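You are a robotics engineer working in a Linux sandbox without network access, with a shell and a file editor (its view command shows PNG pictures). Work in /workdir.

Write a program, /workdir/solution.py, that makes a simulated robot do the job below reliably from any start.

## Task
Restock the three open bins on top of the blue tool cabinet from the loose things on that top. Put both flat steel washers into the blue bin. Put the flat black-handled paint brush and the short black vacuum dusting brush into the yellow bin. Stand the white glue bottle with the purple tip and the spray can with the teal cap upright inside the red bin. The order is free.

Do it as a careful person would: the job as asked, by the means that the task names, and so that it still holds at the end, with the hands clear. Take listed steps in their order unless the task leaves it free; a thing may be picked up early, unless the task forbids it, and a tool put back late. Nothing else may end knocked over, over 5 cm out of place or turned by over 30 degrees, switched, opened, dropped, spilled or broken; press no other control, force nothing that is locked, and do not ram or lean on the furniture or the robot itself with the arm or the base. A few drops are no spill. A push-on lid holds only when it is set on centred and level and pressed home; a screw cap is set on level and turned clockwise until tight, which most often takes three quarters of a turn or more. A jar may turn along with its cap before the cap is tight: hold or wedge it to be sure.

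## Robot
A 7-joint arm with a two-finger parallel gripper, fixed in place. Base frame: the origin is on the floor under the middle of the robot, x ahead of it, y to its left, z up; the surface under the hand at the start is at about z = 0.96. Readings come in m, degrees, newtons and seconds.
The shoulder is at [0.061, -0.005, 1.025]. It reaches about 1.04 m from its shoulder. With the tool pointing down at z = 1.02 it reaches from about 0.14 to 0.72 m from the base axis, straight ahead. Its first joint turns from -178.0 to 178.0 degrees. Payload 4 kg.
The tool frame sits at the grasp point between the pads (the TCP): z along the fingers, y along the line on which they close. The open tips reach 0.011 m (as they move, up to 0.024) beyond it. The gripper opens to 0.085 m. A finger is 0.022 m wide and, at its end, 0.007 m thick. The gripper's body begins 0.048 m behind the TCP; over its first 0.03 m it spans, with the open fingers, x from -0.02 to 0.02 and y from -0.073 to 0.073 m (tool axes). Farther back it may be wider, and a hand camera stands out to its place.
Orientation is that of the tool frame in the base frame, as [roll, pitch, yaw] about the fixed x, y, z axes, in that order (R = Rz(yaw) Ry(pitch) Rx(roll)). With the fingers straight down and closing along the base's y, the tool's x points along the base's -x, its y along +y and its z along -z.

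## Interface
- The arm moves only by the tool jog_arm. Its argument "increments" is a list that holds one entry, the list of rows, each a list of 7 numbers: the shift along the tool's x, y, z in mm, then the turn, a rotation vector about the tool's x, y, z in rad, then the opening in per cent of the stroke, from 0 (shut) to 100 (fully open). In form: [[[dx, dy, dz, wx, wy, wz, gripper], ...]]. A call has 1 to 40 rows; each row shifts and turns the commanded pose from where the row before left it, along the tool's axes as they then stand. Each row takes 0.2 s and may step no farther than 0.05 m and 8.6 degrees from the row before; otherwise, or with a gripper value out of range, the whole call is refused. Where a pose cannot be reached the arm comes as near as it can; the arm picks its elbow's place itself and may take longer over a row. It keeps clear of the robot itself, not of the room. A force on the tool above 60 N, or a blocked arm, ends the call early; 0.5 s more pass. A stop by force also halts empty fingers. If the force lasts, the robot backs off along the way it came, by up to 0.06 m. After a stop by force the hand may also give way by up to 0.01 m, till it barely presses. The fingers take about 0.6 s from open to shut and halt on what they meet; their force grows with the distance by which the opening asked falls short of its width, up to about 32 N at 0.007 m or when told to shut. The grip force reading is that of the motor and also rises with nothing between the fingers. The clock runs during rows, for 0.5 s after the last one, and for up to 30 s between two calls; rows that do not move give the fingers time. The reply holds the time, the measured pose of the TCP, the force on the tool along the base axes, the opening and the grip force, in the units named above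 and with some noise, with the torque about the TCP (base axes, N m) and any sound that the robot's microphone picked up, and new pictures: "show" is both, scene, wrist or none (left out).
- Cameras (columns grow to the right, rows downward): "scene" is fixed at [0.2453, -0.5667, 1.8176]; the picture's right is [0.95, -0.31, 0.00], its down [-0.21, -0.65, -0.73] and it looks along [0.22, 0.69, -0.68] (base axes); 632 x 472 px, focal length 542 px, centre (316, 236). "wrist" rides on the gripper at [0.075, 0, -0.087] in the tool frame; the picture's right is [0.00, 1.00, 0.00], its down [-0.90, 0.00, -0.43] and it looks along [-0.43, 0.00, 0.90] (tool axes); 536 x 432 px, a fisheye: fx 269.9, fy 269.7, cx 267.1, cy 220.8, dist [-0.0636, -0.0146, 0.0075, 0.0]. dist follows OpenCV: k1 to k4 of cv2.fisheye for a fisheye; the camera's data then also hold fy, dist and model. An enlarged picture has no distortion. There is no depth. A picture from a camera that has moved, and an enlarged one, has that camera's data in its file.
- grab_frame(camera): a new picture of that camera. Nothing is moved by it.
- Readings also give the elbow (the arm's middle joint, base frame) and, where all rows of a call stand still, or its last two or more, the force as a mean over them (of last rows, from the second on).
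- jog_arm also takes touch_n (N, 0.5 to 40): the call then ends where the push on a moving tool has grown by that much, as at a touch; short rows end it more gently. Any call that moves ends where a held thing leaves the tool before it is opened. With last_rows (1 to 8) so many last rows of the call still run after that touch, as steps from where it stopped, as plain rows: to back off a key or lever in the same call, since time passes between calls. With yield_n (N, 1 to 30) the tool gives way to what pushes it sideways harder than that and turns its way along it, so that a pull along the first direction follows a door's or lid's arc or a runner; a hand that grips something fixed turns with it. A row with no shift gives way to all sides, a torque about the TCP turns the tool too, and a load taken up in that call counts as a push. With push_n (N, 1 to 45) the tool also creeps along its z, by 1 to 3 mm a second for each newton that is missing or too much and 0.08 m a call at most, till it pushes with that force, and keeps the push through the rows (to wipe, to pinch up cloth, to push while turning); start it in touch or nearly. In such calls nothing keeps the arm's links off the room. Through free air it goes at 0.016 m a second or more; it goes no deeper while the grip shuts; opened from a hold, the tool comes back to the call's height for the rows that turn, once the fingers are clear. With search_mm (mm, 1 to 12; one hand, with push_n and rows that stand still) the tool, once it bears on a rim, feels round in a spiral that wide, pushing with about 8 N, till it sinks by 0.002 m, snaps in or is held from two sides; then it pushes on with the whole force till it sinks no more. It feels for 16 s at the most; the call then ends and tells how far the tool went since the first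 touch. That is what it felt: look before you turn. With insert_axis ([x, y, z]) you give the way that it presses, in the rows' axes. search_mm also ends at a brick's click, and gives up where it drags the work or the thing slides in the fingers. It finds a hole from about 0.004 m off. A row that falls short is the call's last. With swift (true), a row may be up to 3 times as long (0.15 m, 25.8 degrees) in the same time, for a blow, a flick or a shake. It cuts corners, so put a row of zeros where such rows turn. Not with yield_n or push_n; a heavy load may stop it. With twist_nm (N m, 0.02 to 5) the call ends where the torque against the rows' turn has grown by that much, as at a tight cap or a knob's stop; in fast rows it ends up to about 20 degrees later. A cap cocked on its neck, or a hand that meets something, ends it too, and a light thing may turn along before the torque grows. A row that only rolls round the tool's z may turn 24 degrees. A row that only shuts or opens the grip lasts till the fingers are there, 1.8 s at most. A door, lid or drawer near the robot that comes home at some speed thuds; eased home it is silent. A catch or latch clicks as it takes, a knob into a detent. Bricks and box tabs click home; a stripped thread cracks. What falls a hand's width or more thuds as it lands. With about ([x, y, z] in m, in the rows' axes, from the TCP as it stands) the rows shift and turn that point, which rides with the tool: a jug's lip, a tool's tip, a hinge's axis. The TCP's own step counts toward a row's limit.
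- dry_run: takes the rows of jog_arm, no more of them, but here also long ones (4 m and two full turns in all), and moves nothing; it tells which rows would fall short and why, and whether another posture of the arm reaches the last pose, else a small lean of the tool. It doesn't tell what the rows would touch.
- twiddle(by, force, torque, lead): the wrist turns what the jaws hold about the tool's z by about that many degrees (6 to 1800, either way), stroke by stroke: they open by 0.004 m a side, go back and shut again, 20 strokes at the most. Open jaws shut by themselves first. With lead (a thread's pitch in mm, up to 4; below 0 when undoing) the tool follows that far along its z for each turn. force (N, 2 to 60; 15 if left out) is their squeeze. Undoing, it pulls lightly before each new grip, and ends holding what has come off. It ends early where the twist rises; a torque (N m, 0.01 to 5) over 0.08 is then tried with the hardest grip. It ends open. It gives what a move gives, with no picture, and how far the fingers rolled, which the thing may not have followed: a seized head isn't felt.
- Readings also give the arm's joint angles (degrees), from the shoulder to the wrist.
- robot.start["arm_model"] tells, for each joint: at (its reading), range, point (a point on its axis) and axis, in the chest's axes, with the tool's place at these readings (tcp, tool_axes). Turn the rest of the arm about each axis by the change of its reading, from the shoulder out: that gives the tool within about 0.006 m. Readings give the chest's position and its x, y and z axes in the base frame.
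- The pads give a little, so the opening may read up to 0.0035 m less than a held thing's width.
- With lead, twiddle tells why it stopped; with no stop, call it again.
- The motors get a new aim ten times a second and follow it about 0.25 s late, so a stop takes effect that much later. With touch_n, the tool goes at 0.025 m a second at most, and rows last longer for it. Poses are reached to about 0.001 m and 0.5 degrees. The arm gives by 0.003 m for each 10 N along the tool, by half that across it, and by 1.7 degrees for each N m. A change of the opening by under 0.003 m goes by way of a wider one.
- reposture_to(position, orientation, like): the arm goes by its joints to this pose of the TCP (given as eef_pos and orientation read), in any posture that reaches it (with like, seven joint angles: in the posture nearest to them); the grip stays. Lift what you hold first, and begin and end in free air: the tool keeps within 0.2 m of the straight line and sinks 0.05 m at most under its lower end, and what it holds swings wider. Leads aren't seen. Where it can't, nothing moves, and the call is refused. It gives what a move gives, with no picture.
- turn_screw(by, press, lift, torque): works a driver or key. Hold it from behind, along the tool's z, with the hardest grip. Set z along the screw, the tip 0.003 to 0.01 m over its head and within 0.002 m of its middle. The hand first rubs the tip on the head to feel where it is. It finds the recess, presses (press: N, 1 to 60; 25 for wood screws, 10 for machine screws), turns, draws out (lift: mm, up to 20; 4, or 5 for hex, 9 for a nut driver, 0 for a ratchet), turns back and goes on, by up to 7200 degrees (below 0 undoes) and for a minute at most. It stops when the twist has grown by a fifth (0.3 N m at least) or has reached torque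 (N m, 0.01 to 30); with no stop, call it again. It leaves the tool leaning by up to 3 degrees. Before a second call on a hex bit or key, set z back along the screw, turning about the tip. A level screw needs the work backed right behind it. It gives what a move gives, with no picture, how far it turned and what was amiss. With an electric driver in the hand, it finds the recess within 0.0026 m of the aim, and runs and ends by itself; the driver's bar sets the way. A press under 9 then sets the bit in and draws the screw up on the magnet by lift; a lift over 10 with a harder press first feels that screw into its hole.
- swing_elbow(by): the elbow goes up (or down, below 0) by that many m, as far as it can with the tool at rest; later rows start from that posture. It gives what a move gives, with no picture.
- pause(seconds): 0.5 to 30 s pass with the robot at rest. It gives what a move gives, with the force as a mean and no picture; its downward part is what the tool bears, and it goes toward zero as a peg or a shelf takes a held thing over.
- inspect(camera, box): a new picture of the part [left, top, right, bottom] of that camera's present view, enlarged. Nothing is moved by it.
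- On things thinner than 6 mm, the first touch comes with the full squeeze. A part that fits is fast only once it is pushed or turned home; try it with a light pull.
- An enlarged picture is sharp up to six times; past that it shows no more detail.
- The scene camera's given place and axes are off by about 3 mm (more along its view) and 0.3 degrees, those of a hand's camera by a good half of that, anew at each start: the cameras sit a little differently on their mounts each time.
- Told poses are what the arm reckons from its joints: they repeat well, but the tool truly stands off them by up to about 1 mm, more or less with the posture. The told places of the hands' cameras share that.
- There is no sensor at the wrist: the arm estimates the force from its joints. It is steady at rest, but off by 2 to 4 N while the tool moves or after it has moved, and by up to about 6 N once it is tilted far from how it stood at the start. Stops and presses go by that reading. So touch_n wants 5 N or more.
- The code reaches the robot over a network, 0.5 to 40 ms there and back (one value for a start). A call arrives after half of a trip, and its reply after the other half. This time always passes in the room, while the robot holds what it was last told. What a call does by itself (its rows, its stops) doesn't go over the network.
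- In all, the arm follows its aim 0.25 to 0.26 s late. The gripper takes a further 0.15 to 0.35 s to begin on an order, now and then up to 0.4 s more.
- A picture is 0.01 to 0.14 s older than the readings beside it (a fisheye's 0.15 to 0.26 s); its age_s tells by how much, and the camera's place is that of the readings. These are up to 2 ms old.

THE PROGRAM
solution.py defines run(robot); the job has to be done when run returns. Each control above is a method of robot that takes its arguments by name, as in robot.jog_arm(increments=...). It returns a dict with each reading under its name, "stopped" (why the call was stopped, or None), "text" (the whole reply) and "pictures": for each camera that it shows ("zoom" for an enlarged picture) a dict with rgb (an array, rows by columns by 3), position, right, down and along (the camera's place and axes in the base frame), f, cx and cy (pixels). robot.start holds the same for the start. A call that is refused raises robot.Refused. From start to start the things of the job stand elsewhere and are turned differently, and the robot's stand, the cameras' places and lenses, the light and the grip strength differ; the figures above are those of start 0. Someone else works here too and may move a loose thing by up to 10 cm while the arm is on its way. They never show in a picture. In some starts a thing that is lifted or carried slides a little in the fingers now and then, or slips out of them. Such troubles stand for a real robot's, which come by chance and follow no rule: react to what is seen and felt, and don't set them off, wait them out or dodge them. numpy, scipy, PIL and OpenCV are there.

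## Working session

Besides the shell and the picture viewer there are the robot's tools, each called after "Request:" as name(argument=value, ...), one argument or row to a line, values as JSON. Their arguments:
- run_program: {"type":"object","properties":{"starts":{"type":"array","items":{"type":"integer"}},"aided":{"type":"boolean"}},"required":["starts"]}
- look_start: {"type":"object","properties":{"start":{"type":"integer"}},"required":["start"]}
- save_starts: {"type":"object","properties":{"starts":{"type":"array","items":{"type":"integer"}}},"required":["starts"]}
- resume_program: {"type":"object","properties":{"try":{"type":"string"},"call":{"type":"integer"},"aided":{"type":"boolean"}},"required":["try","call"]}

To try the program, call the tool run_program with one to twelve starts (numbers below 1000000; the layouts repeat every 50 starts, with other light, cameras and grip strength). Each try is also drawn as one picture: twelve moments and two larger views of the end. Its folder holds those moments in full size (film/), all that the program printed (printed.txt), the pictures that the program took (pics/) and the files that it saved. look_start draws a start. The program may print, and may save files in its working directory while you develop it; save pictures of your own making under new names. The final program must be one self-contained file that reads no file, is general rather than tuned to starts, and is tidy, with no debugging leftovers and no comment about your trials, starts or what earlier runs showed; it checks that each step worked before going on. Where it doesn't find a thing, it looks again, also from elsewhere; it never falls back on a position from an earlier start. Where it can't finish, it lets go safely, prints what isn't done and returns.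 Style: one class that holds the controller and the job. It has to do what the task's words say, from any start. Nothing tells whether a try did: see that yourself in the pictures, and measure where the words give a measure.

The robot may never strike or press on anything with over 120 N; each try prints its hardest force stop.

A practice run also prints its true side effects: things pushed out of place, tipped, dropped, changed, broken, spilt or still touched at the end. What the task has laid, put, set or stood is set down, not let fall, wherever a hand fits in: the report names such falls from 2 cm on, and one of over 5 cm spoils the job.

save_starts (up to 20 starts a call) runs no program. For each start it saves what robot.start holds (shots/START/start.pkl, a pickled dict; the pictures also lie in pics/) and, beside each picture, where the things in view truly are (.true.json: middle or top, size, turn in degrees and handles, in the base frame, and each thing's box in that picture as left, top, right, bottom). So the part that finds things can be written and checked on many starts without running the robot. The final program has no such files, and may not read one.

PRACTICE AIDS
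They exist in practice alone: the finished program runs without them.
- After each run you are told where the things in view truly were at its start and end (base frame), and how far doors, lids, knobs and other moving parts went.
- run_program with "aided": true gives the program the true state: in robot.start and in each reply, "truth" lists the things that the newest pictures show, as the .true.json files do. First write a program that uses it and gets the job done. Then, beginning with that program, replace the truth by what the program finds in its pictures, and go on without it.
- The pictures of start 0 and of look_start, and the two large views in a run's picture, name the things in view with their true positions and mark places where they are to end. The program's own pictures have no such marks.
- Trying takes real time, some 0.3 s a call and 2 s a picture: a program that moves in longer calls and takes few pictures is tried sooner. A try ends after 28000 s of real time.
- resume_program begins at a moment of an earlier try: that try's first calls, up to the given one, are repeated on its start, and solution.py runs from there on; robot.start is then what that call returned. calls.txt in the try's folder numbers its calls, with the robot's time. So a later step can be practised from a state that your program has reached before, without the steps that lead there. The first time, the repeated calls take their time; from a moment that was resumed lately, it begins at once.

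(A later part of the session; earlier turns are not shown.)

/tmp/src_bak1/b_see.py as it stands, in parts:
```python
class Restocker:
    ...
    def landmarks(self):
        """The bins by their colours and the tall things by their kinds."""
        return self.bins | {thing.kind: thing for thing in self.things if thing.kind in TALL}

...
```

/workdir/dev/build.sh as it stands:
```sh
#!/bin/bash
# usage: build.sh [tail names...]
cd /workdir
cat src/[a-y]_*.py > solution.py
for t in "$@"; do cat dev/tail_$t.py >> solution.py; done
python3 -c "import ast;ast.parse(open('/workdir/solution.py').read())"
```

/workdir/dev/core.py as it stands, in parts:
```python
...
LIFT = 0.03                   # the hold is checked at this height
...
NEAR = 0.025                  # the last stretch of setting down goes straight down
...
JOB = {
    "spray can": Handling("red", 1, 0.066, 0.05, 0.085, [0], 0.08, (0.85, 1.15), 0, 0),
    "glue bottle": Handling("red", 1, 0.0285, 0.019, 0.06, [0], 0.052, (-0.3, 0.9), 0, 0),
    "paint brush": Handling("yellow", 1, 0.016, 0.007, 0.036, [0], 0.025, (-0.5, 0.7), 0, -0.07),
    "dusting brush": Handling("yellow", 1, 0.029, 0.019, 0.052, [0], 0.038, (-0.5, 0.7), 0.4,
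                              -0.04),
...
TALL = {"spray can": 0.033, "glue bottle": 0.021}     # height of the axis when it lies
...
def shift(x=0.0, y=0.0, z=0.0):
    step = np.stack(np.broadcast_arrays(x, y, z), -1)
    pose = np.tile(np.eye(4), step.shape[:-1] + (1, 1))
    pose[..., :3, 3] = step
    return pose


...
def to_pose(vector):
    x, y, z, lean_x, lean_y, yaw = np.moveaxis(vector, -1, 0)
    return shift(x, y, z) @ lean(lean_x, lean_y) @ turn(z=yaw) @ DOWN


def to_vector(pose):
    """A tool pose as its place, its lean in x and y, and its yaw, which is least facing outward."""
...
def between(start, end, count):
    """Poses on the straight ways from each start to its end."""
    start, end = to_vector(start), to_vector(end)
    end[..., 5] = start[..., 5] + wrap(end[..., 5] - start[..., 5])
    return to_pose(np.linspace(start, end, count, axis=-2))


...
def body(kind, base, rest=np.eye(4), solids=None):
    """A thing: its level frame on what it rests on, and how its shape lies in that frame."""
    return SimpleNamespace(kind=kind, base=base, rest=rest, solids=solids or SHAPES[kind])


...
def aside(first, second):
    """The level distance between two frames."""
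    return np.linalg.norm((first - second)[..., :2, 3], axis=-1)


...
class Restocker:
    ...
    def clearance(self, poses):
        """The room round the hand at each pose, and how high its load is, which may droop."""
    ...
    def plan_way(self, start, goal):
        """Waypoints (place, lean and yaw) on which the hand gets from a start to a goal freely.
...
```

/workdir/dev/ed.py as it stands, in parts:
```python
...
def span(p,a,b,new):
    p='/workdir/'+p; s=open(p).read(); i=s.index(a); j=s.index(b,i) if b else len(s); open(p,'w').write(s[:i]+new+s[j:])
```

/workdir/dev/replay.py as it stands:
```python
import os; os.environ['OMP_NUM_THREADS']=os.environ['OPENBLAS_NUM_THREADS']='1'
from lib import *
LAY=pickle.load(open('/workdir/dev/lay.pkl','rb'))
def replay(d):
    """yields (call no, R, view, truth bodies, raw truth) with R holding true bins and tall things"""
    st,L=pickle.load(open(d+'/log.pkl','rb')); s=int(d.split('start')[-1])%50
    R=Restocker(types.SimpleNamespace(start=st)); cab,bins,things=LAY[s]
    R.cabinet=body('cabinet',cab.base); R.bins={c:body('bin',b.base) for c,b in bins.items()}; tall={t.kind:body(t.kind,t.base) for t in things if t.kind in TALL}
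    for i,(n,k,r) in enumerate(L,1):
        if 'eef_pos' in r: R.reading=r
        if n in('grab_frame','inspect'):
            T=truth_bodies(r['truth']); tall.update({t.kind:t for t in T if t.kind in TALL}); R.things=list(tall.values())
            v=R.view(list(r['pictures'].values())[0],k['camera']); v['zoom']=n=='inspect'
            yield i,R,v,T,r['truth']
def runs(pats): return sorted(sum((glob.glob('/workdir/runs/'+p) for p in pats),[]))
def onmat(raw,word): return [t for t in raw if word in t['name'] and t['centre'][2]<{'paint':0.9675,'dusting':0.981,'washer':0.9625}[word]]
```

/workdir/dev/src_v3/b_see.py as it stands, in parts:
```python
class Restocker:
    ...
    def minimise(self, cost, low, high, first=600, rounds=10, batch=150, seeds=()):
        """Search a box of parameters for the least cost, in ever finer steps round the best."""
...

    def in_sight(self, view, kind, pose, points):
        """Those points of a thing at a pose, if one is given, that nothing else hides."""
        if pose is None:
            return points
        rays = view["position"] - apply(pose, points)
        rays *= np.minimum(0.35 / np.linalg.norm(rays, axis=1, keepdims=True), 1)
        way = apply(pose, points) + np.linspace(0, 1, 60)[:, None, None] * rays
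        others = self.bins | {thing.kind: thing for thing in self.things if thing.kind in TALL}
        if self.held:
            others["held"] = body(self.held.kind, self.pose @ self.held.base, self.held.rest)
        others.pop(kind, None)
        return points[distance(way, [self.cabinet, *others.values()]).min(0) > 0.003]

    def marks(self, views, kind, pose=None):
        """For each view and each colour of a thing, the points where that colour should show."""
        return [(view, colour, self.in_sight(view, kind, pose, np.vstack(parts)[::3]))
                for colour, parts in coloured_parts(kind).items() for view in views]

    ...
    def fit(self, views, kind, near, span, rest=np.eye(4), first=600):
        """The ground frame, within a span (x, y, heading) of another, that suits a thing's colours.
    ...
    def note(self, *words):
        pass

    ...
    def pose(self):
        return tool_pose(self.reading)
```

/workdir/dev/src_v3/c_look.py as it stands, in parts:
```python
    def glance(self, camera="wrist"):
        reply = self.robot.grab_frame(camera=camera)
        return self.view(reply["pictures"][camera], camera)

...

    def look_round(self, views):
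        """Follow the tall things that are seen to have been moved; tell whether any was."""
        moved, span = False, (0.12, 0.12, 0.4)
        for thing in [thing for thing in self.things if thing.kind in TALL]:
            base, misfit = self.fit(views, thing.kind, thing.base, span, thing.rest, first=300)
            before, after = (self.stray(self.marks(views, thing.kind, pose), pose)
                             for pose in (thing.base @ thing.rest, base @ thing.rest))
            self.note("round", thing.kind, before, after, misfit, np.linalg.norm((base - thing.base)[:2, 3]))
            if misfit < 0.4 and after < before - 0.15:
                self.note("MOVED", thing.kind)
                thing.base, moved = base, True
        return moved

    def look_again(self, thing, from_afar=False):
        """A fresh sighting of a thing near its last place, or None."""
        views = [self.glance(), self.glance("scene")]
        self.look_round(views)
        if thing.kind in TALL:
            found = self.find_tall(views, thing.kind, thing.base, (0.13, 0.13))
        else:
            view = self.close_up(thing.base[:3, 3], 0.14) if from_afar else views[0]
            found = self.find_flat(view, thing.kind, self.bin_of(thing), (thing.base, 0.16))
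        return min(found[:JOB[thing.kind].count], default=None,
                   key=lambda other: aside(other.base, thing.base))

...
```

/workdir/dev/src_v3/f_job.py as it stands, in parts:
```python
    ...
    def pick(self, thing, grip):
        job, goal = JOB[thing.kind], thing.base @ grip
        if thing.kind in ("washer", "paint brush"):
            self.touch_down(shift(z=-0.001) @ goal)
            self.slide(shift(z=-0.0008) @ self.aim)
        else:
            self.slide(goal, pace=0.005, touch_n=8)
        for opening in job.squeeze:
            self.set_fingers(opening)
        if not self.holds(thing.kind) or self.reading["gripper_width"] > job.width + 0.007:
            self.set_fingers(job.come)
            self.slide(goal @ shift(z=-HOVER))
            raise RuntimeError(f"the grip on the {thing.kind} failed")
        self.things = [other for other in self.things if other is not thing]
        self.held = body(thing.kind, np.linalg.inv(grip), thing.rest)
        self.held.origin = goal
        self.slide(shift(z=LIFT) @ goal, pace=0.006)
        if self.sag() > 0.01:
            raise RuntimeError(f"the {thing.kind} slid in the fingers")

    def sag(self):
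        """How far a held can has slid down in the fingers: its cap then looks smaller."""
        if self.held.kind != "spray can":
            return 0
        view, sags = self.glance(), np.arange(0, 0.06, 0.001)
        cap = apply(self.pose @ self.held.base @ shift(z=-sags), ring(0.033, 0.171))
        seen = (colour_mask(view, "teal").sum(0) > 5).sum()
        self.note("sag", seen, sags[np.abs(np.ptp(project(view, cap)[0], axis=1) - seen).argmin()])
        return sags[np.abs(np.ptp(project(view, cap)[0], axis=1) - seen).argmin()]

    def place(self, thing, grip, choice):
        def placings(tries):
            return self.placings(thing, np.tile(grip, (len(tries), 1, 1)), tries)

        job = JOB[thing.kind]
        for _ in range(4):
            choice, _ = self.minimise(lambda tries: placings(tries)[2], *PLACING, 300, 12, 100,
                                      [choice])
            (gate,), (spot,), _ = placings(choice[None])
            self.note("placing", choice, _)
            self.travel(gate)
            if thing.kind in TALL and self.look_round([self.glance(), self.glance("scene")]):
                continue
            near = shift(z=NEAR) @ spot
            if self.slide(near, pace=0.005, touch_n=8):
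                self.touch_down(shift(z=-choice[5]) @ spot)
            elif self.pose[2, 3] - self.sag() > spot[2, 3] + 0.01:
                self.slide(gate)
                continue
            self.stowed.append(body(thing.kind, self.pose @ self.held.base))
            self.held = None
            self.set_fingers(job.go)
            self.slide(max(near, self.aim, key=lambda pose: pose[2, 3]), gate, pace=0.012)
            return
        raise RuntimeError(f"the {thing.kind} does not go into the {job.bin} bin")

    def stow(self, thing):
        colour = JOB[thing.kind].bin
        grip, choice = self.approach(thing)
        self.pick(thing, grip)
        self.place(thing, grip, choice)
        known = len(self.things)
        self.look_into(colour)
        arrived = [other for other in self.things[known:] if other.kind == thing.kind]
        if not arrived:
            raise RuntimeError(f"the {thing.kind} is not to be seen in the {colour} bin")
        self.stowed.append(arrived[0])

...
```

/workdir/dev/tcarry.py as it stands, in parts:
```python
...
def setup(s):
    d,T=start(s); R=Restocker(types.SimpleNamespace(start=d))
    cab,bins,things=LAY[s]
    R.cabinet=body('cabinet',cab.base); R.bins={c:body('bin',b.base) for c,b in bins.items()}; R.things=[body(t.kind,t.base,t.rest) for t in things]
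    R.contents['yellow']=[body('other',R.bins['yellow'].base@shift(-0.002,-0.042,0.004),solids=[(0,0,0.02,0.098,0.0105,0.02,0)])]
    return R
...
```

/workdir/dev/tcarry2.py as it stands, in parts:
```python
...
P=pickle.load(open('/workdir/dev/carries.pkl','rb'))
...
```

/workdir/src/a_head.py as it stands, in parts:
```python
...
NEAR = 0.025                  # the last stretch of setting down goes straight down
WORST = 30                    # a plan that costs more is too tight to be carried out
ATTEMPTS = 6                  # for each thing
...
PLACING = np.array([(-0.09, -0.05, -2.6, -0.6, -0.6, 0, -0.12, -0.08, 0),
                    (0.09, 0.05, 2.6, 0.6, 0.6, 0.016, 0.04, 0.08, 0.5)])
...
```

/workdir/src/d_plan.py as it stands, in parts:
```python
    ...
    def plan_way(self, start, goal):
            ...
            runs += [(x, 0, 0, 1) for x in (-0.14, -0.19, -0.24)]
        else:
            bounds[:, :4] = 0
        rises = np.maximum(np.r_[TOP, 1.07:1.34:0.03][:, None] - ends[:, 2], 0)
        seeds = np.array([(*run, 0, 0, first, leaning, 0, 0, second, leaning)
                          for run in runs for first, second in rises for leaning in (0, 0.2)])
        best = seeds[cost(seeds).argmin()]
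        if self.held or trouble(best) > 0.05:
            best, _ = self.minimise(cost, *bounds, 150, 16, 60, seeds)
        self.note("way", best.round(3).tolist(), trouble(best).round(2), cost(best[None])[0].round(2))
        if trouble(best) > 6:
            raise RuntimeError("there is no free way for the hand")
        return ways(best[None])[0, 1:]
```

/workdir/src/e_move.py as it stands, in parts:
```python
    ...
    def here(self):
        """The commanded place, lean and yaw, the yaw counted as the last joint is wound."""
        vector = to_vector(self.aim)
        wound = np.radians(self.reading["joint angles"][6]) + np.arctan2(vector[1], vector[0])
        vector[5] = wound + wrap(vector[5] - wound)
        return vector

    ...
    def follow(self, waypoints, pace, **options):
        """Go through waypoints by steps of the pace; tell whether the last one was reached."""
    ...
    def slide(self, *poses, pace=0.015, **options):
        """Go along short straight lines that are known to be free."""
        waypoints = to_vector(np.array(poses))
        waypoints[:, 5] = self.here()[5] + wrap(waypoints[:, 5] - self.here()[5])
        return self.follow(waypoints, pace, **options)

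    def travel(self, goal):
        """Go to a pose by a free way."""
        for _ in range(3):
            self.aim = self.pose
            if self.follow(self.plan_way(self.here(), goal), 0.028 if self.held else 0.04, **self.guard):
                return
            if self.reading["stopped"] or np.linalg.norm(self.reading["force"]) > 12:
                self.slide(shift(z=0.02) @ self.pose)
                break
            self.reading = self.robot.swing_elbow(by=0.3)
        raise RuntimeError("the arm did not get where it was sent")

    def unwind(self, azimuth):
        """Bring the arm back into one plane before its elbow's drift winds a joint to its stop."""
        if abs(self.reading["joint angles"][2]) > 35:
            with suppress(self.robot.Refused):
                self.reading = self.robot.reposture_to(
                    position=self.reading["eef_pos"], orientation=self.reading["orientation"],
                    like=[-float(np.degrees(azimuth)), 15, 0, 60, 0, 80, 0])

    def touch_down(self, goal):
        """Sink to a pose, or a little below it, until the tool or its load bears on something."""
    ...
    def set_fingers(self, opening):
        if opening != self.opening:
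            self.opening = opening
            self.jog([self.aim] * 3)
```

```bash
cd /workdir/dev; cat > tcarry3.py <<'EOF'
from tcarry2 import *
np.set_printoptions(suppress=True,linewidth=200)
A=np.load('carry.npy'); print(A[A[:,1]==4][:,[0,4,6,8,10]].round(2).tolist())
for s in eval(sys.argv[1]):
    R=setup(s)
    for th,grip,gate,spot,others,c in P[s]:
        if th.kind[0] not in sys.argv[2]: continue
        R.things=others; R.held=body(th.kind,np.linalg.inv(grip),th.rest); R.opening=0; R.reading=dict(R.reading,gripper_width=JOB[th.kind].width)
        st=to_vector(shift(z=LIFT)@th.base@grip); N=[]; R.note=lambda *a:N.append(a)
        line=between(gate,shift(z=NEAR)@spot,13)[:11]
        door=line[np.cumprod(R.clearance(line[1:])[0]>0.009).sum()]
        way=R.plan_way(st,door); o=np.r_[R.bins[JOB[th.kind].bin].base[:3,3],0,0,0]
        print(s,th.kind,N[-1][2:],(1000*R.clearance(line)[0]).round()); print((np.vstack([st,way])-o).round(3))
EOF
python3 tcarry3.py "[4,8]" wp
```

```text
[[0.0, 107.36, 1.08, 3.24, 1.5], [0.0, 96.31, 0.68, 4.24, 1.18], [4.0, 102.71, 1.16, 3.44, 1.66], [4.0, 107.9, 0.56, 3.04, 1.08], [8.0, 97.05, 0.96, 6.44, 1.83], [8.0, 92.2, 0.68, 4.84, 1.42], [12.0, 99.46, 1.04, 6.64, 1.72], [12.0, 103.41, 0.68, 2.84, 1.06], [16.0, 102.68, 1.24, 3.84, 1.54], [16.0, 92.88, 0.64, 3.24, 1.26], [20.0, 102.58, 1.28, 2.84, 1.53], [20.0, 96.13, 0.64, 3.04, 1.07], [24.0, 98.41, 1.12, 3.84, 1.66], [24.0, 99.56, 0.6, 3.04, 1.09], [28.0, 157.28, 1.96, 4.04, 3.09], [28.0, 154.65, 1.16, 3.04, 2.31], [32.0, 150.74, 1.2, 4.04, 2.37], [32.0, 151.34, 1.12, 4.24, 2.19], [36.0, 98.31, 1.04, 3.64, 1.5], [36.0, 104.13, 0.68, 3.64, 1.21], [40.0, 160.89, 1.36, 3.64, 3.13], [40.0, 105.49, 0.64, 3.44, 1.31], [44.0, 103.25, 1.2, 7.84, 1.87], [44.0, 89.64, 0.76, 5.64, 1.42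], [48.0, 151.21, 1.48, 5.44, 2.83], [48.0, 169.58, 1.28, 10.04, 3.5]]
4 paint brush (np.float64(0.01), np.float64(2.14)) [20. 13. 12. 12. 13. 13. 14. 14. 15. 15. 12.]
[[-0.149 -0.1    0.056  0.324  0.    -0.   ]
 [-0.146 -0.103  0.057  0.324  0.    -0.   ]
 [-0.161 -0.108  0.169  0.49   0.045 -0.   ]
 [-0.047  0.017  0.162  0.581  0.103 -0.001]
 [-0.028 -0.     0.078  0.317  0.005 -0.001]]
4 washer (np.float64(0.01), np.float64(1.71)) [30. 24. 20. 19. 20. 19. 14. 13. 13. 13. 12.]
[[-0.157 -0.134  0.054  0.     0.    -1.53 ]
 [-0.189 -0.119  0.067  0.074 -0.011 -1.386]
 [-0.179 -0.012  0.107  0.391 -0.071 -1.386]
 [-0.071 -0.003  0.13   0.377 -0.019 -1.298]
 [ 0.023 -0.031  0.075  0.119 -0.018 -1.298]]
4 washer (np.float64(0.01), np.float64(1.04)) [40. 40. 40. 40. 40. 36. 31. 27. 24. 20. 16.]
[[-0.283 -0.106  0.054  0.     0.    -0.025]
 [-0.201 -0.014  0.057  0.066  0.    -0.599]
 [-0.17  -0.019  0.103  0.021  0.008 -0.599]
 [-0.103 -0.004  0.125  0.124  0.003 -0.599]
 [-0.056 -0.     0.074  0.066  0.    -0.599]]
8 paint brush (np.float64(0.01), np.float64(3.07)) [40. 31. 21. 16. 16. 17. 15. 13. 10.  9.  4.]
[[-0.22  -0.155  0.056  0.117 -0.168 -0.96 ]
 [-0.225 -0.127  0.056  0.122 -0.157 -0.935]
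 [-0.227 -0.114  0.187  0.401 -0.107 -0.935]
 [-0.038 -0.017  0.172  0.464  0.334  0.039]
 [-0.029  0.009  0.102  0.287  0.271  0.039]]
8 washer (np.float64(0.12), np.float64(1.87)) [40. 40. 40. 40. 40. 38. 33. 29. 25. 22. 18.]
[[-0.282  0.228  0.054  0.     0.     3.004]
 [-0.177  0.009  0.055  0.227  0.151  0.751]
 [-0.155 -0.002  0.127  0.341  0.213  0.751]
 [-0.021  0.007  0.108  0.444  0.168  0.665]
 [ 0.016  0.009  0.075  0.235  0.157  0.665]]
8 washer (np.float64(0.01), np.float64(1.5)) [40. 40. 40. 40. 40. 35. 31. 27. 24. 20. 16.]
[[-0.195 -0.268  0.054  0.     0.    -2.418]
 [-0.223 -0.036  0.054  0.145 -0.128 -0.818]
 [-0.192 -0.017  0.119  0.051 -0.088 -0.818]
 [-0.064 -0.007  0.116  0.137 -0.14  -0.668]
 [-0.032 -0.007  0.075  0.159 -0.14  -0.668]]
```

```bash
cd /workdir; sed -n '/def look_round/,/def look_again/p' src/c_look.py; python3 - <<'EOF'
import sys; sys.path.insert(0,'dev'); from ed import *
span('src/c_look.py','    def look_round(self, views):','    def look_again','''    def look_round(self, views):
        """Follow the bins and tall things that are seen to have been moved; tell if any was."""
        def stray(base):
            return self.stray(self.marks(views, kind, base @ thing.rest), base @ thing.rest)

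        moved = False
        for kind, thing in self.landmarks().items():
            before = stray(thing.base)
            if before < 0.18:
                continue
            base, misfit = self.fit(views, kind, thing.base, (0.12, 0.12, 0.4), thing.rest, 300)
            self.note("round", kind, before, stray(base), misfit, aside(base, thing.base))
            if misfit < 0.4 and stray(base) < before - 0.15:
                self.note("MOVED", kind)
                self.relocate(thing, base)
                moved = True
        return moved

''')
sub('src/b_see.py','''        others = self.bins | {thing.kind: thing for thing in self.things if thing.kind in TALL}
''','''        others = self.landmarks()
''')
sub('src/b_see.py','''    def in_sight(self''','''    def landmarks(self):
        """What is found by its colours: the bins and the tall things, by their names."""
        return self.bins | {thing.kind: thing for thing in self.things if thing.kind in TALL}

    def in_sight(self''')
EOF
sed -n '/def move_bin/,/def look_for/p' src/c_look.py; cat dev/tround2.py
```

```text
    def look_round(self, views):
        """Follow the tall things that are seen to have been moved; tell whether any was."""
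        moved, span = False, (0.12, 0.12, 0.4)
        for thing in [thing for thing in self.things if thing.kind in TALL]:
            base, misfit = self.fit(views, thing.kind, thing.base, span, thing.rest, first=300)
            before, after = (self.stray(self.marks(views, thing.kind, pose), pose)
                             for pose in (thing.base @ thing.rest, base @ thing.rest))
            self.note("round", thing.kind, before, after, misfit, np.linalg.norm((base - thing.base)[:2, 3]))
            if misfit < 0.4 and after < before - 0.15:
                self.note("MOVED", thing.kind)
                thing.base, moved = base, True
        return moved

    def look_again(self, thing, from_afar=False):
    def move_bin(self, colour, base):
        """Note a bin's new place, with all that lies in it."""
        box = self.bins[colour]
        inside = [thing for thing in self.things if self.bin_of(thing) == colour]
        for thing in inside + self.contents[colour]:
            thing.base = shift(*(base - box.base)[:2, 3]) @ thing.base
        box.base = base
        self.note("BIN", colour, base[:2, 3], np.degrees(heading_of(base)))

    def look_for_cabinet(self):
import pickle,numpy as np
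rows=pickle.load(open('/tmp/round.pkl','rb'))
for grp in (('red','blue','yellow'),('spray can',),('glue bottle',)):
    A=np.array([r[3:] for r in rows if r[2] in grp]); r,b,a,m,e,dist=A.T; s=r==0
    print(grp,'n',s.sum(),'before at truth pct',np.percentile(b[s],[50,90,99,100]).round(2),'moved',np.percentile(b[~s],[1,10,50]).round(2),'gain at truth',np.percentile((b-a)[s],[90,99,100]).round(2))
    for g,mm in ((0.06,0.5),(0.1,0.5),(0.1,0.35),(0.15,0.4),(0.2,0.4)):
        f=(b-a>g)&(m<mm); print('  ',g,mm,'false',(f&s).sum(),'bad false',(f&s&(e>0.008)).sum(),'detect',round(f[~s].mean(),2),'near',round(f[~s&(dist<0.22)].mean(),2),'wrong fit',(f&~s&(e>0.01)).sum())
```

```bash
cd /workdir/dev; python3 tround2.py; cat tround.py
```

```text
('red', 'blue', 'yellow') n 294 before at truth pct [0.09 0.26 0.44 0.54] moved [0.11 0.18 0.36] gain at truth [0.09 0.2  0.23]
   0.06 0.5 false 42 bad false 38 detect 0.83 near 0.88 wrong fit 63
   0.1 0.5 false 16 bad false 16 detect 0.77 near 0.85 wrong fit 57
   0.1 0.35 false 11 bad false 11 detect 0.62 near 0.76 wrong fit 24
   0.15 0.4 false 6 bad false 6 detect 0.59 near 0.69 wrong fit 33
   0.2 0.4 false 3 bad false 3 detect 0.48 near 0.58 wrong fit 26
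('spray can',) n 98 before at truth pct [0.1 0.6 0.6 0.6] moved [0.22 0.34 0.6 ] gain at truth [0.06 0.2  0.22]
   0.06 0.5 false 7 bad false 7 detect 0.68 near 1.0 wrong fit 10
   0.1 0.5 false 0 bad false 0 detect 0.68 near 1.0 wrong fit 10
   0.1 0.35 false 0 bad false 0 detect 0.63 near 0.95 wrong fit 7
   0.15 0.4 false 0 bad false 0 detect 0.63 near 0.95 wrong fit 7
   0.2 0.4 false 0 bad false 0 detect 0.61 near 0.92 wrong fit 7
('glue bottle',) n 98 before at truth pct [0.08 0.51 0.6  0.6 ] moved [0.36 0.46 0.65] gain at truth [0.07 0.24 0.24]
   0.06 0.5 false 3 bad false 3 detect 0.72 near 0.96 wrong fit 4
   0.1 0.5 false 0 bad false 0 detect 0.72 near 0.96 wrong fit 4
   0.1 0.35 false 0 bad false 0 detect 0.7 near 0.96 wrong fit 2
   0.15 0.4 false 0 bad false 0 detect 0.72 near 0.96 wrong fit 4
   0.2 0.4 false 0 bad false 0 detect 0.72 near 0.96 wrong fit 4
# false alarms and detection of look_round, from logs
from replay import *
rng=np.random.default_rng(0); rows=[]
for d in runs(sys.argv[1:]):
    last=None
    for i,R,v,T,raw in replay(d):
        if v['zoom']: continue
        if v['on_hand']: last=(i,v); continue
        if R.reading['finger_force']>3 or not last or last[0]!=i-1: continue
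        views=[last[1],v]
        for name,t in R.landmarks().items():
            for moved in (0,1):
                a=rng.uniform(0,6.3); r=moved*rng.uniform(0.025,0.1); old=shift(r*np.cos(a),r*np.sin(a))@t.base
                before=R.stray(R.marks(views,name,old),old)
                base,mis=R.fit(views,name,old,(0.12,0.12,0.4),t.rest,300)
                after=R.stray(R.marks(views,name,base),base)
                rows.append((d[-2:],i,name,r,before,after,mis,np.linalg.norm((base-t.base)[:2,3]),np.linalg.norm((last[1]['position']-t.base[:3,3])[:2])))
pickle.dump(rows,open('/tmp/round.pkl','wb'))
```

```bash
cd /workdir; cp dev/src_v3/b_see.py dev/src_v3/c_look.py src/; python3 - <<'EOF'
import sys; sys.path.insert(0,'dev'); from ed import *
span('src/f_job.py','''        self.held.origin = goal
''','''
    def sag(self)''','''        self.held.origin = shift(z=LIFT) @ goal
''')
span('src/f_job.py','    def place(self, thing, grip, choice):','    def stow(self','''    def carry(self, goal):
        """Lift the load and take it to a pose, unless a look on the way shows something moved."""
        start = self.here()
        start[2] = max(start[2], self.held.origin[2, 3])
        way = self.plan_way(start, goal)
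        for waypoint, pace in ((start, 0.006), (way[0], CARRY)):
            self.drive([waypoint], pace)
            if self.sag() > 0.01:
                self.held.origin = self.aim
                raise RuntimeError(f"the {self.held.kind} slid in the fingers")
        if self.look_round([self.glance(), self.glance("scene")]):
            return False
        self.drive(way[1:], CARRY)
        return True

    def place(self, thing, grip, choice):
        def placings(tries):
            return self.placings(thing, np.tile(grip, (len(tries), 1, 1)), tries)

        job = JOB[thing.kind]
        for _ in range(4):
            choice, _ = self.minimise(lambda tries: placings(tries)[2], *PLACING, 300, 12, 100,
                                      [choice])
            (gate,), (spot,), _ = placings(choice[None])
            near = shift(z=NEAR) @ spot
            descent = between(gate, near, 13)
            roomy = (self.clearance(descent)[0] > 0.009) & (descent[:, 2, 3] > spot[2, 3] + 0.04)
            self.note("placing", choice, _, np.cumprod(roomy[1:]).sum())
            if not self.carry(descent[np.cumprod(roomy[1:]).sum()]):
                continue
            if self.slide(near, pace=0.005, touch_n=8):
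                self.touch_down(shift(z=-choice[5]) @ spot)
            elif self.pose[2, 3] - self.sag() > spot[2, 3] + 0.01:
                self.slide(gate)
                continue
            self.stowed.append(body(thing.kind, self.pose @ self.held.base))
            self.held = None
            self.set_fingers(job.go)
            self.slide(max(near, self.aim, key=lambda pose: pose[2, 3]), gate, pace=0.012)
            return
        raise RuntimeError(f"the {thing.kind} does not go into the {job.bin} bin")

''')
span('src/e_move.py','    def travel(self, goal):','    def unwind','''    def drive(self, waypoints, pace):
        """Go along a planned way. Where the arm is held up, ease it or give it a freer posture."""
        if self.follow(waypoints, pace, **self.guard):
            return
        if self.reading["stopped"] or np.linalg.norm(self.reading["force"]) > 12:
            self.slide(shift(z=0.02) @ self.pose)
        else:
            self.reading = self.robot.swing_elbow(by=0.3)
        raise RuntimeError("the arm did not get where it was sent")

    def travel(self, goal):
        """Go to a pose by a free way."""
        self.aim = self.pose
        self.drive(self.plan_way(self.here(), goal), CARRY if self.held else 0.04)

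''')
sub('src/a_head.py','''WORST = 30 ''','''CARRY = 0.028                 # the step from row to row with a load
WORST = 30 ''')
EOF
grep -c swing_elbow runs/0[23]*/notes.txt | grep -v ":0"; cd dev; sed -i 's/self.minimise(cost, \*bounds, 150, 16, 60, seeds)/self.minimise(cost, *bounds, 300, 24, 80, seeds)/' ../src/d_plan.py; python3 -c "
import numpy as np; A=np.load('carry.npy'); print([A[A[:,1]==k][:,10].mean().round(2) for k in range(5)])"; python3 tcarry2.py "range(0,50,4)" >/dev/null; python3 -c "
import numpy as np; A=np.load('carry.npy'); print([A[A[:,1]==k][:,10].mean().round(2) for k in range(5)], A[:,9].mean())"
```

```text
runs/020_start100/notes.txt:4
runs/022_start106/notes.txt:1
runs/022_start108/notes.txt:7
runs/022_start112/notes.txt:1
runs/024_start121/notes.txt:31
[np.float64(2.54), np.float64(1.77), np.float64(2.43), np.float64(1.27), np.float64(1.78)]
[np.float64(2.28), np.float64(1.68), np.float64(2.15), np.float64(1.2), np.float64(1.66)] 4.472376034692309
```

```bash
cd /workdir; python3 - <<'EOF'
import sys; sys.path.insert(0,'dev'); from ed import *
span('src/e_move.py','    def drive(self','    def travel','''    def drive(self, waypoints, pace):
        """Go along a planned way; where the arm falls short, go on with the elbow higher."""
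        for _ in range(3):
            if self.follow(waypoints, pace, **self.guard):
                return
            if self.reading["stopped"] or np.linalg.norm(self.reading["force"]) > 12:
                self.slide(shift(z=0.02) @ self.pose)
                break
            self.reading = self.robot.swing_elbow(by=0.3)
            self.aim = self.pose
            waypoints = self.plan_way(self.here(), to_pose(waypoints[-1]))
        raise RuntimeError("the arm did not get where it was sent")

''')
EOF
dev/build.sh log
```

```text
(no output)
```

Request:
run_program(
  starts=[2002,2004,2005,2007,208,210,198,319],
  aided=true,
)

```text
start 2002: the program ran to its end; ended at 359 s after 224 calls; force stops 0; side effects: none; picture: runs/052_start2002/film.png
truly, at the start (base frame, m): washer middle [0.392, 0.013, 0.961], turned -95.0 degrees; parts bin middle [0.657, 0.08, 1.022], turned -90.0 degrees; washer middle [0.476, 0.031, 0.961], turned 61.0 degrees; black-handled paint brush middle [0.531, 0.2, 0.966], turned -90.0 degrees; parts bin middle [0.657, 0.3, 1.022], turned -90.0 degrees; black dusting brush attachment middle [0.458, 0.302, 0.979], turned -87.0 degrees; glue bottle middle [0.408, -0.113, 1.047], turned -65.0 degrees; parts bin top [0.657, -0.14, 0.964], turned -90.0 degrees; contact cleaner can middle [0.466, -0.204, 1.041], turned 171.0 degrees; lid middle [0.466, -0.204, 1.113], turned 171.0 degrees; top tool cabinet drawer middle [0.458, 0.08, 0.841], slid to 0.0 (shut 0.0, open 0.375)
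truly, at the end (base frame, m): washer middle [0.61, 0.09, 0.965], turned -102.0 degrees; parts bin middle [0.657, 0.08, 1.022], turned -90.0 degrees; washer middle [0.69, 0.093, 0.965], turned 66.0 degrees; black-handled paint brush middle [0.656, 0.296, 0.97], turned -89.0 degrees; parts bin middle [0.657, 0.3, 1.022], turned -90.0 degrees; black dusting brush attachment middle [0.67, 0.304, 0.99], turned -109.0 degrees; glue bottle middle [0.605, -0.124, 1.051], turned -55.0 degrees; parts bin top [0.657, -0.14, 0.964], turned -90.0 degrees; contact cleaner can middle [0.706, -0.14, 1.045], turned 139.0 degrees; lid middle [0.706, -0.14, 1.117], turned 139.0 degrees; top tool cabinet drawer middle [0.458, 0.08, 0.841], slid to 0.0 (shut 0.0, open 0.375); parts bin middle [0.657, -0.14, 1.022], turned -90.0 degrees
truly, parts that move: top tool cabinet drawer slides from 0 (shut) to 375 (open) mm: 0 at the start, 0 to 0 on the way, 0 at the end; second tool cabinet drawer slides from 0 (shut) to 375 (open) mm: 0 at the start, 0 to 0 on the way, 0 at the end

start 2004: the program ran to its end; ended at 439 s after 270 calls; force stops 0; side effects: none; picture: runs/052_start2004/film.png
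truly, at the start (base frame, m): washer middle [0.631, -0.08, 0.961], turned 148.0 degrees; parts bin middle [0.707, 0.03, 1.022], turned -90.0 degrees; washer middle [0.407, -0.076, 0.961], turned -70.0 degrees; black-handled paint brush middle [0.581, 0.15, 0.966], turned -90.0 degrees; parts bin middle [0.707, 0.25, 1.022], turned -90.0 degrees; black dusting brush attachment middle [0.508, 0.252, 0.979], turned -87.0 degrees; glue bottle middle [0.513, -0.102, 1.047], turned 66.0 degrees; parts bin top [0.715, -0.217, 0.964], turned 94.0 degrees; contact cleaner can middle [0.442, -0.217, 1.041], turned 21.0 degrees; lid middle [0.442, -0.217, 1.113], turned 21.0 degrees
truly, at the end (base frame, m): washer middle [0.736, 0.017, 0.965], turned 24.0 degrees; parts bin middle [0.707, 0.03, 1.022], turned -90.0 degrees; washer middle [0.675, 0.042, 0.965], turned -31.0 degrees; black-handled paint brush middle [0.691, 0.26, 0.97], turned -69.0 degrees; parts bin middle [0.707, 0.25, 1.022], turned -90.0 degrees; black dusting brush attachment middle [0.687, 0.262, 0.994], turned -56.0 degrees; glue bottle middle [0.662, -0.205, 1.051], turned 34.0 degrees; parts bin top [0.715, -0.217, 0.964], turned 94.0 degrees; contact cleaner can middle [0.766, -0.207, 1.045], turned -8.0 degrees; lid middle [0.766, -0.207, 1.117], turned -8.0 degrees; top tool cabinet drawer middle [0.508, 0.03, 0.841], slid to 0.0 (shut 0.0, open 0.375)
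truly, parts that move: top tool cabinet drawer slides from 0 (shut) to 375 (open) mm: 0 at the start, 0 to 0 on the way, 0 at the end; second tool cabinet drawer slides from 0 (shut) to 375 (open) mm: 0 at the start, 0 to 0 on the way, 0 at the end
Looking again: the glue bottle slipped out of the fingers.

start 2005: the program ran to its end; ended at 344 s after 214 calls; force stops 0; side effects: none; picture: runs/052_start2005/film.png
truly, at the start (base frame, m): washer middle [0.439, 0.191, 0.961], turned -174.0 degrees; parts bin middle [0.707, 0.03, 1.022], turned -90.0 degrees; washer middle [0.519, -0.03, 0.961], turned -153.0 degrees; black-handled paint brush middle [0.581, 0.15, 0.966], turned -90.0 degrees; parts bin middle [0.707, 0.25, 1.022], turned -90.0 degrees; black dusting brush attachment middle [0.508, 0.252, 0.979], turned -87.0 degrees; glue bottle middle [0.441, 0.127, 1.047], turned -54.0 degrees; contact cleaner can middle [0.439, -0.249, 1.041], turned 84.0 degrees; lid middle [0.439, -0.249, 1.113], turned 84.0 degrees
truly, at the end (base frame, m): washer middle [0.656, 0.039, 0.965], turned -114.0 degrees; parts bin middle [0.708, 0.03, 1.022], turned -90.0 degrees; washer middle [0.736, 0.021, 0.965], turned 115.0 degrees; black-handled paint brush middle [0.696, 0.255, 0.97], turned -91.0 degrees; parts bin middle [0.707, 0.25, 1.022], turned -90.0 degrees; black dusting brush attachment middle [0.724, 0.258, 0.993], turned -48.0 degrees; glue bottle middle [0.6, -0.156, 1.051], turned -75.0 degrees; contact cleaner can middle [0.696, -0.188, 1.045], turned 98.0 degrees; lid middle [0.696, -0.188, 1.117], turned 98.0 degrees; parts bin middle [0.645, -0.181, 1.022], turned 79.0 degrees; toothbrush middle [0.705, 0.208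, 0.972], turned 0.0 degrees; top tool cabinet drawer middle [0.508, 0.03, 0.841], slid to 0.0 (shut 0.0, open 0.375)
truly, parts that move: top tool cabinet drawer slides from 0 (shut) to 375 (open) mm: 0 at the start, 0 to 0 on the way, 0 at the end

start 2007: the program ran to its end; ended at 543 s after 354 calls; force stops 0; side effects: parts bin was pushed out of place; picture: runs/052_start2007/film.png
truly, at the start (base frame, m): washer middle [0.456, -0.007, 0.961], turned 87.0 degrees; parts bin middle [0.707, 0.03, 1.022], turned -90.0 degrees; washer middle [0.445, 0.074, 0.961], turned -116.0 degrees; black-handled paint brush middle [0.487, 0.139, 0.966], turned 90.0 degrees; parts bin middle [0.707, 0.25, 1.022], turned -90.0 degrees; black dusting brush attachment middle [0.508, 0.252, 0.979], turned -87.0 degrees; glue bottle middle [0.432, -0.076, 1.047], turned -164.0 degrees; contact cleaner can middle [0.455, -0.194, 1.041], turned -163.0 degrees; lid middle [0.455, -0.194, 1.113], turned -163.0 degrees
truly, at the end (base frame, m): washer middle [0.674, 0.031, 0.965], turned 100.0 degrees; parts bin middle [0.707, 0.03, 1.022], turned -90.0 degrees; washer middle [0.741, 0.044, 0.965], turned -37.0 degrees; black-handled paint brush middle [0.713, 0.252, 0.97], turned 90.0 degrees; parts bin middle [0.707, 0.25, 1.022], turned -90.0 degrees; black dusting brush attachment middle [0.739, 0.272, 0.991], turned -64.0 degrees; glue bottle middle [0.746, -0.129, 1.051], turned 146.0 degrees; parts bin top [0.706, -0.151, 0.964], turned 100.0 degrees; contact cleaner can middle [0.663, -0.16, 1.045], turned -171.0 degrees; lid middle [0.663, -0.16, 1.117], turned -171.0 degrees; parts bin middle [0.706, -0.151, 1.022], turned 100.0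 degrees; top tool cabinet drawer middle [0.508, 0.03, 0.841], slid to 0.0 (shut 0.0, open 0.375)
truly, parts that move: top tool cabinet drawer slides from 0 (shut) to 375 (open) mm: 0 at the start, 0 to 0 on the way, 0 at the end; second tool cabinet drawer slides from 0 (shut) to 375 (open) mm: 0 at the start, 0 to 0 on the way, 0 at the end; third tool cabinet drawer slides from 0 (shut) to 375 (open) mm: 0 at the start, 0 to 0 on the way, 0 at the end
Looking again: the spray can slipped out of the fingers.
Looking again: the spray can slid in the fingers.
Looking again: the spray can slid in the fingers.

start 208: the program ran to its end; ended at 447 s after 280 calls; force stops 0; side effects: none; picture: runs/052_start208/film.png
truly, at the start (base frame, m): washer middle [0.459, 0.259, 0.961], turned -134.0 degrees; parts bin middle [0.757, 0.03, 1.022], turned -90.0 degrees; washer middle [0.586, -0.237, 0.961], turned -3.0 degrees; black-handled paint brush middle [0.546, 0.082, 0.966], turned -145.0 degrees; parts bin middle [0.757, 0.25, 1.022], turned -90.0 degrees; black dusting brush attachment middle [0.558, 0.252, 0.979], turned -87.0 degrees; glue bottle middle [0.555, -0.123, 1.047], turned -86.0 degrees; contact cleaner can middle [0.511, -0.208, 1.041], turned -91.0 degrees
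truly, at the end (base frame, m): washer middle [0.7, 0.016, 0.965], turned -170.0 degrees; parts bin middle [0.756, 0.03, 1.022], turned -90.0 degrees; washer middle [0.786, 0.004, 0.965], turned 115.0 degrees; black-handled paint brush middle [0.745, 0.262, 0.97], turned -69.0 degrees; parts bin middle [0.757, 0.25, 1.022], turned -90.0 degrees; black dusting brush attachment middle [0.792, 0.254, 0.989], turned -70.0 degrees; glue bottle middle [0.705, -0.177, 1.051], turned -133.0 degrees; contact cleaner can middle [0.803, -0.192, 1.045], turned -91.0 degrees; lid middle [0.803, -0.192, 1.117], turned -91.0 degrees; toothbrush middle [0.755, 0.208, 0.972], turned 0.0 degrees; top tool cabinet drawer middle [0.558, 0.03, 0.841], slid to 0.0 (shut 0.0, open 0.375); parts bin middle [0.757, -0.19, 1.022], turned -90.0 degrees
truly, parts that move: top tool cabinet drawer slides from 0 (shut) to 375 (open) mm: 0 at the start, 0 to 0 on the way, 0 at the end
Looking again: the washer slipped out of the fingers.
Looking again: the arm did not get where it was sent.

start 210: the program ran to its end; ended at 427 s after 276 calls; force stops 0; side effects: none; picture: runs/052_start210/film.png
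truly, at the start (base frame, m): washer middle [0.413, 0.052, 0.961], turned 107.0 degrees; parts bin middle [0.707, 0.03, 1.022], turned -90.0 degrees; washer middle [0.45, -0.153, 0.961], turned -118.0 degrees; black-handled paint brush middle [0.581, 0.15, 0.966], turned -90.0 degrees; parts bin middle [0.707, 0.25, 1.022], turned -90.0 degrees; black dusting brush attachment middle [0.508, 0.252, 0.979], turned -87.0 degrees; glue bottle middle [0.456, -0.063, 1.047], turned 148.0 degrees; parts bin top [0.676, -0.178, 0.964], turned -96.0 degrees; contact cleaner can middle [0.49, -0.254, 1.041], turned 62.0 degrees
truly, at the end (base frame, m): washer middle [0.659, 0.032, 0.965], turned 101.0 degrees; parts bin middle [0.705, 0.03, 1.022], turned -90.0 degrees; washer middle [0.732, 0.063, 0.965], turned -86.0 degrees; black-handled paint brush middle [0.693, 0.264, 0.97], turned -70.0 degrees; parts bin middle [0.707, 0.25, 1.022], turned -90.0 degrees; black dusting brush attachment middle [0.678, 0.264, 0.985], turned -92.0 degrees; glue bottle middle [0.627, -0.154, 1.051], turned 88.0 degrees; parts bin top [0.676, -0.178, 0.964], turned -96.0 degrees; contact cleaner can middle [0.725, -0.177, 1.045], turned 58.0 degrees; lid middle [0.725, -0.177, 1.117], turned 58.0 degrees; parts bin middle [0.676, -0.178, 1.022], turned -96.0 degrees; top tool cabinet drawer middle [0.508, 0.03, 0.841], slid to 0.0 (shut 0.0, open 0.375)
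truly, parts that move: top tool cabinet drawer slides from 0 (shut) to 375 (open) mm: 0 at the start, 0 to 0 on the way, 0 at the end; second tool cabinet drawer slides from 0 (shut) to 375 (open) mm: 0 at the start, 0 to 0 on the way, 0 at the end
Looking again: the washer slipped out of the fingers.

start 198: the program ran to its end; ended at 459 s after 290 calls; force stops 0; side effects: none; picture: runs/052_start198/film.png
truly, at the start (base frame, m): washer middle [0.446, 0.066, 0.961], turned -101.0 degrees; parts bin middle [0.713, -0.009, 1.022], turned 94.0 degrees; washer middle [0.519, -0.202, 0.961], turned -40.0 degrees; black-handled paint brush middle [0.534, 0.081, 0.966], turned 175.0 degrees; parts bin middle [0.707, 0.2, 1.022], turned -90.0 degrees; black dusting brush attachment middle [0.508, 0.202, 0.979], turned -87.0 degrees; glue bottle middle [0.507, -0.068, 1.047], turned 105.0 degrees; parts bin top [0.671, -0.211, 0.964], turned 85.0 degrees; contact cleaner can middle [0.452, -0.3, 1.041], turned 60.0 degrees; lid middle [0.452, -0.3, 1.113], turned 60.0 degrees; parts bin middle [0.671, -0.211, 1.022], turned 85.0 degrees
truly, at the end (base frame, m): washer middle [0.747, -0.017, 0.965], turned -21.0 degrees; parts bin middle [0.713, -0.009, 1.022], turned 94.0 degrees; washer middle [0.676, -0.006, 0.965], turned 24.0 degrees; black-handled paint brush middle [0.699, 0.202, 0.97], turned 90.0 degrees; parts bin middle [0.707, 0.2, 1.022], turned -90.0 degrees; black dusting brush attachment middle [0.735, 0.222, 0.991], turned -63.0 degrees; glue bottle middle [0.621, -0.19, 1.051], turned 47.0 degrees; parts bin top [0.671, -0.211, 0.964], turned 85.0 degrees; contact cleaner can middle [0.723, -0.217, 1.045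], turned 54.0 degrees; lid middle [0.723, -0.217, 1.117], turned 54.0 degrees; parts bin middle [0.671, -0.211, 1.022], turned 85.0 degrees; top tool cabinet drawer middle [0.508, -0.02, 0.841], slid to 0.0 (shut 0.0, open 0.375)
truly, parts that move: top tool cabinet drawer slides from 0 (shut) to 375 (open) mm: 0 at the start, 0 to 0 on the way, 0 at the end
Looking again: the washer slipped out of the fingers.

start 319: the program ran to its end; ended at 371 s after 222 calls; force stops 0; side effects: none; picture: runs/052_start319/film.png
truly, at the start (base frame, m): washer middle [0.562, -0.036, 0.961], turned -125.0 degrees; parts bin middle [0.657, 0.08, 1.022], turned -90.0 degrees; washer middle [0.452, 0.148, 0.961], turned -131.0 degrees; black-handled paint brush middle [0.531, 0.2, 0.966], turned -90.0 degrees; parts bin middle [0.657, 0.3, 1.022], turned -90.0 degrees; black dusting brush attachment middle [0.458, 0.302, 0.979], turned -87.0 degrees; glue bottle middle [0.459, -0.053, 1.047], turned -125.0 degrees; parts bin top [0.657, -0.14, 0.964], turned -90.0 degrees; contact cleaner can middle [0.481, -0.164, 1.041], turned -153.0 degrees
truly, at the end (base frame, m): washer middle [0.623, 0.071, 0.965], turned -64.0 degrees; parts bin middle [0.657, 0.08, 1.022], turned -90.0 degrees; washer middle [0.688, 0.111, 0.965], turned -124.0 degrees; black-handled paint brush middle [0.658, 0.301, 0.97], turned -89.0 degrees; parts bin middle [0.657, 0.3, 1.022], turned -90.0 degrees; black dusting brush attachment middle [0.646, 0.324, 0.988], turned -104.0 degrees; glue bottle middle [0.607, -0.124, 1.051], turned -114.0 degrees; parts bin top [0.657, -0.14, 0.964], turned -90.0 degrees; contact cleaner can middle [0.705, -0.14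, 1.045], turned -137.0 degrees; lid middle [0.705, -0.14, 1.117], turned -137.0 degrees; top tool cabinet drawer middle [0.458, 0.08, 0.841], slid to 0.0 (shut 0.0, open 0.375); parts bin middle [0.657, -0.14, 1.022], turned -90.0 degrees
truly, parts that move: top tool cabinet drawer slides from 0 (shut) to 375 (open) mm: 0 at the start, 0 to 0 on the way, 0 at the end; second tool cabinet drawer slides from 0 (shut) to 375 (open) mm: 0 at the start, 0 to 0 on the way, 0 at the end; third tool cabinet drawer slides from 0 (shut) to 375 (open) mm: 0 at the start, 0 to 0 on the way, 0 at the end
```

```bash
cd /workdir; python3 dev/ev.py '052_*' | cut -c1-500; awk '/^#4[2-9] /,/^#5[0] /' runs/052_start2007/notes.txt | head -32 | cut -c1-250; echo; grep -B12 "TROUBLE the arm" runs/052_start208/notes.txt | cut -c1-330
```

```text
== 052_start198 grip 25: #149 paint slid [5, 3, -19] tilt 0>0 d49 w28; #150 paint slid [3, 2, -12] tilt 0>0 d37 w28; #154 dust moved [-5, 4, -4] tilt 112>106 d146 w38; #198 washer moved [-26, -10, 53] tilt 0>0 d83 w0; #199 washer moved [-1, 23, 181] tilt 0>3 d207 w0; #200 heard: thud; #200 washer moved [58, -3, -234] tilt 3>180 d25 w85; #213 washer moved [-28, 2, 53] tilt 180>180 d84 w0; #214 washer moved [14, 1, -53] tilt 180>0 d205 w0; #231 washer fell [-4, 155, -30] tilt 0>0 d164 w21
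== 052_start2002 grip 36: 
== 052_start2004 grip 39: #74 glue slid [-12, 0, 27] tilt 0>1 d94 w13; #76 glue fell [-1, 0, -78] tilt 1>0 d94 w85; #179 paint slid [-2, -5, -24] tilt 0>0 d65 w28; #180 paint slid [8, 1, -23] tilt 0>0 d44 w28
== 052_start2005 grip 35: #145 paint slid [4, 7, -19] tilt 0>0 d50 w28; #146 paint slid [4, 2, -15] tilt 0>0 d34 w28
== 052_start2007 grip 35: #49 heard: thud; #49 can fell [57, -17, -31] tilt 1>0 d189 w0; #49 bin moved [56, 4, 0] tilt 0>0 d234 w0; #92 can slid [-24, -1, 21] tilt 0>0 d73 w66; #137 can slid [-18, 0, 13] tilt 0>0 d70 w66; #255 paint slid [-1, -1, -22] tilt 0>0 d57 w28; #256 paint slid [8, 2, -22] tilt 0>0 d34 w28; #260 dust moved [-5, 5, -3] tilt 111>106 d177 w38; #341 can slid [-5, 0, 5] tilt 0>0 d151 w65
== 052_start208 grip 25: #179 washer fell [-65, 202, -30] tilt 0>0 d216 w21
== 052_start210 grip 22: #130 dust slid [1, 0, 2] tilt 91>90 d48 w29; #205 washer fell [87, 4, -31] tilt 3>0 d135 w20
== 052_start319 grip 34: #49 can slid [-2, -1, 1] tilt 0>0 d232 w66
#42 jog_arm 3  t 53.7 [0.4508, -0.1959, 1.0806] [-179.8, -48.5, 29.4] F [-1.1, -1.7, 1.0] w 0.0655 34.6 q [-13, 17, 58, 108, -62, 85, 120]  
    [18] placing [-0.054, 0.005, -0.0, 0.068, 0.018, 0.0, 0.005, -0.014, 0.002] [0.0] 10
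    [24] way [-0.027, 0.023, 0.002, 0.108, 0.021, -0.019, 0.125, 0.068, -0.104, 0.002, 0.103, -0.054] 0.0 2.79
#43 jog_arm 7  t 61.7 [0.4508, -0.1956, 1.1104] [-179.8, -48.5, 29.5] F [-0.9, -2.1, -4.0] w 0.0655 35.3 q [-10, 15, 61, 104, -60, 87, 116]  
#44 grab_frame {'camera': 'wrist'}
    [24] sag 245 0.0
#45 jog_arm 3  t 62.9 [0.4499, -0.1685, 1.1121] [-179.8, -48.0, 26.6] F [-2.9, -2.1, -2.1] w 0.0655 34.5 q [-2, 7, 61, 109, -57, 77, 109]  
#46 grab_frame {'camera': 'wrist'}
    [24] sag 245 0.0
#47 grab_frame {'camera': 'wrist'}
#48 grab_frame {'camera': 'scene'}
    [24] round glue bottle 0.093 0.089 0.199 0.001
#49 jog_arm 19  t 65.8 [0.5514, -0.1618, 1.2339] [-179.3, -46.0, 8.4] F [-1.8, -2.9, 1.3] w 0.0 27.1 q [11, 2, 50, 88, -40, 62, 58] stopped in row 11: the held thing left the tool; the commanded pose is now the measured one ['heard: thud']
    [24] TROUBLE the spray can slipped out of the fingers
    [24] way [0.0, 0.0, 0.0, 0.0, 0.0, 0.0, 0.0, 0.0, 0.0, 0.0, 0.0, 0.0] 0.0 0.15
#50 jog_arm 9  t 68.2 [0.4733, -0.1809, 1.2196] [-179.9, -25.5, -23.0] F [-0.7, -2.6, 3.0] w 0.0 26.9 q [18, 0, 43, 80, -1, 74, 2]  

#174 jog_arm 10 {'touch_n': 6} t 283.0 [0.5862, -0.2381, 0.9825] [180.0, 0.0, 8.2] F [0.9, 0.7, 1.8] w 0.0387 0.1 q [-22, 40, 6, 61, -4, 80, 35] stopped in row 10: the force on the tool changed by as much as was asked; the commanded pose now lies on the row's line, as far along as the tool got 
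#175 jog_arm 3  t 284.2 [0.5862, -0.2381, 0.9825] [179.9, -0.1, 8.2] F [1.0, 0.3, 2.8] w 0.0387 0.1 q [-22, 40, 6, 61, -4, 80, 35]  
#176 jog_arm 3  t 285.7 [0.5859, -0.2381, 0.9836] [180.0, -0.1, 8.2] F [0.6, 1.5, 3.9] w 0.0261 0.8 q [-22, 39, 6, 61, -4, 80, 35]  
#177 jog_arm 3  t 287.0 [0.5859, -0.238, 0.9837] [180.0, -0.1, 8.2] F [-0.6, 1.1, 4.7] w 0.0237 5.1 q [-22, 39, 6, 61, -4, 80, 35]  
    [66] placing [0.027, -0.014, -0.671, 0.233, -0.165, 0.0, -0.012, 0.011, 0.234] [0.392] 10
    [69] way [-0.241, -0.023, 0.0, 0.89, 0.079, 0.045, 0.08, 0.227, -0.023, 0.011, 0.021, 0.132] 0.02 1.86
#178 jog_arm 8  t 293.1 [0.5862, -0.238, 1.0138] [180.0, -0.1, 8.2] F [-0.8, 0.6, 1.1] w 0.0237 5.2 q [-22, 39, 6, 57, -4, 85, 35]  
#179 jog_arm 10  t 295.6 [0.5167, -0.0344, 1.0143] [-179.0, -16.3, -33.7] F [0.8, 0.1, -0.1] w 0.0213 0.1 q [16, 13, 18, 101, 5, 53, -35]  
    [69] TROUBLE the washer slipped out of the fingers
    [69] way [0.0, 0.0, 0.0, 0.0, 0.0, 0.0, 0.0, 0.0, 0.0, 0.0, 0.0, 0.0] 0.0 0.26
#180 jog_arm 9  t 296.5 [0.5171, -0.0382, 1.0194] [-179.3, -16.7, -33.2] F [0.3, 1.4, -0.1] w 0.0213 0.0 q [15, 12, 18, 101, 5, 53, -34] stopped in row 2: the held thing left the tool; the commanded pose is now the measured one 
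#181 jog_arm 4  t 297.8 [0.5167, -0.0368, 1.0374] [-179.4, -16.6, -33.1] F [0.3, 0.5, -1.4] w 0.0213 0.0 q [16, 11, 18, 98, 6, 57, -34]  
    [69] TROUBLE the arm did not get where it was sent
```

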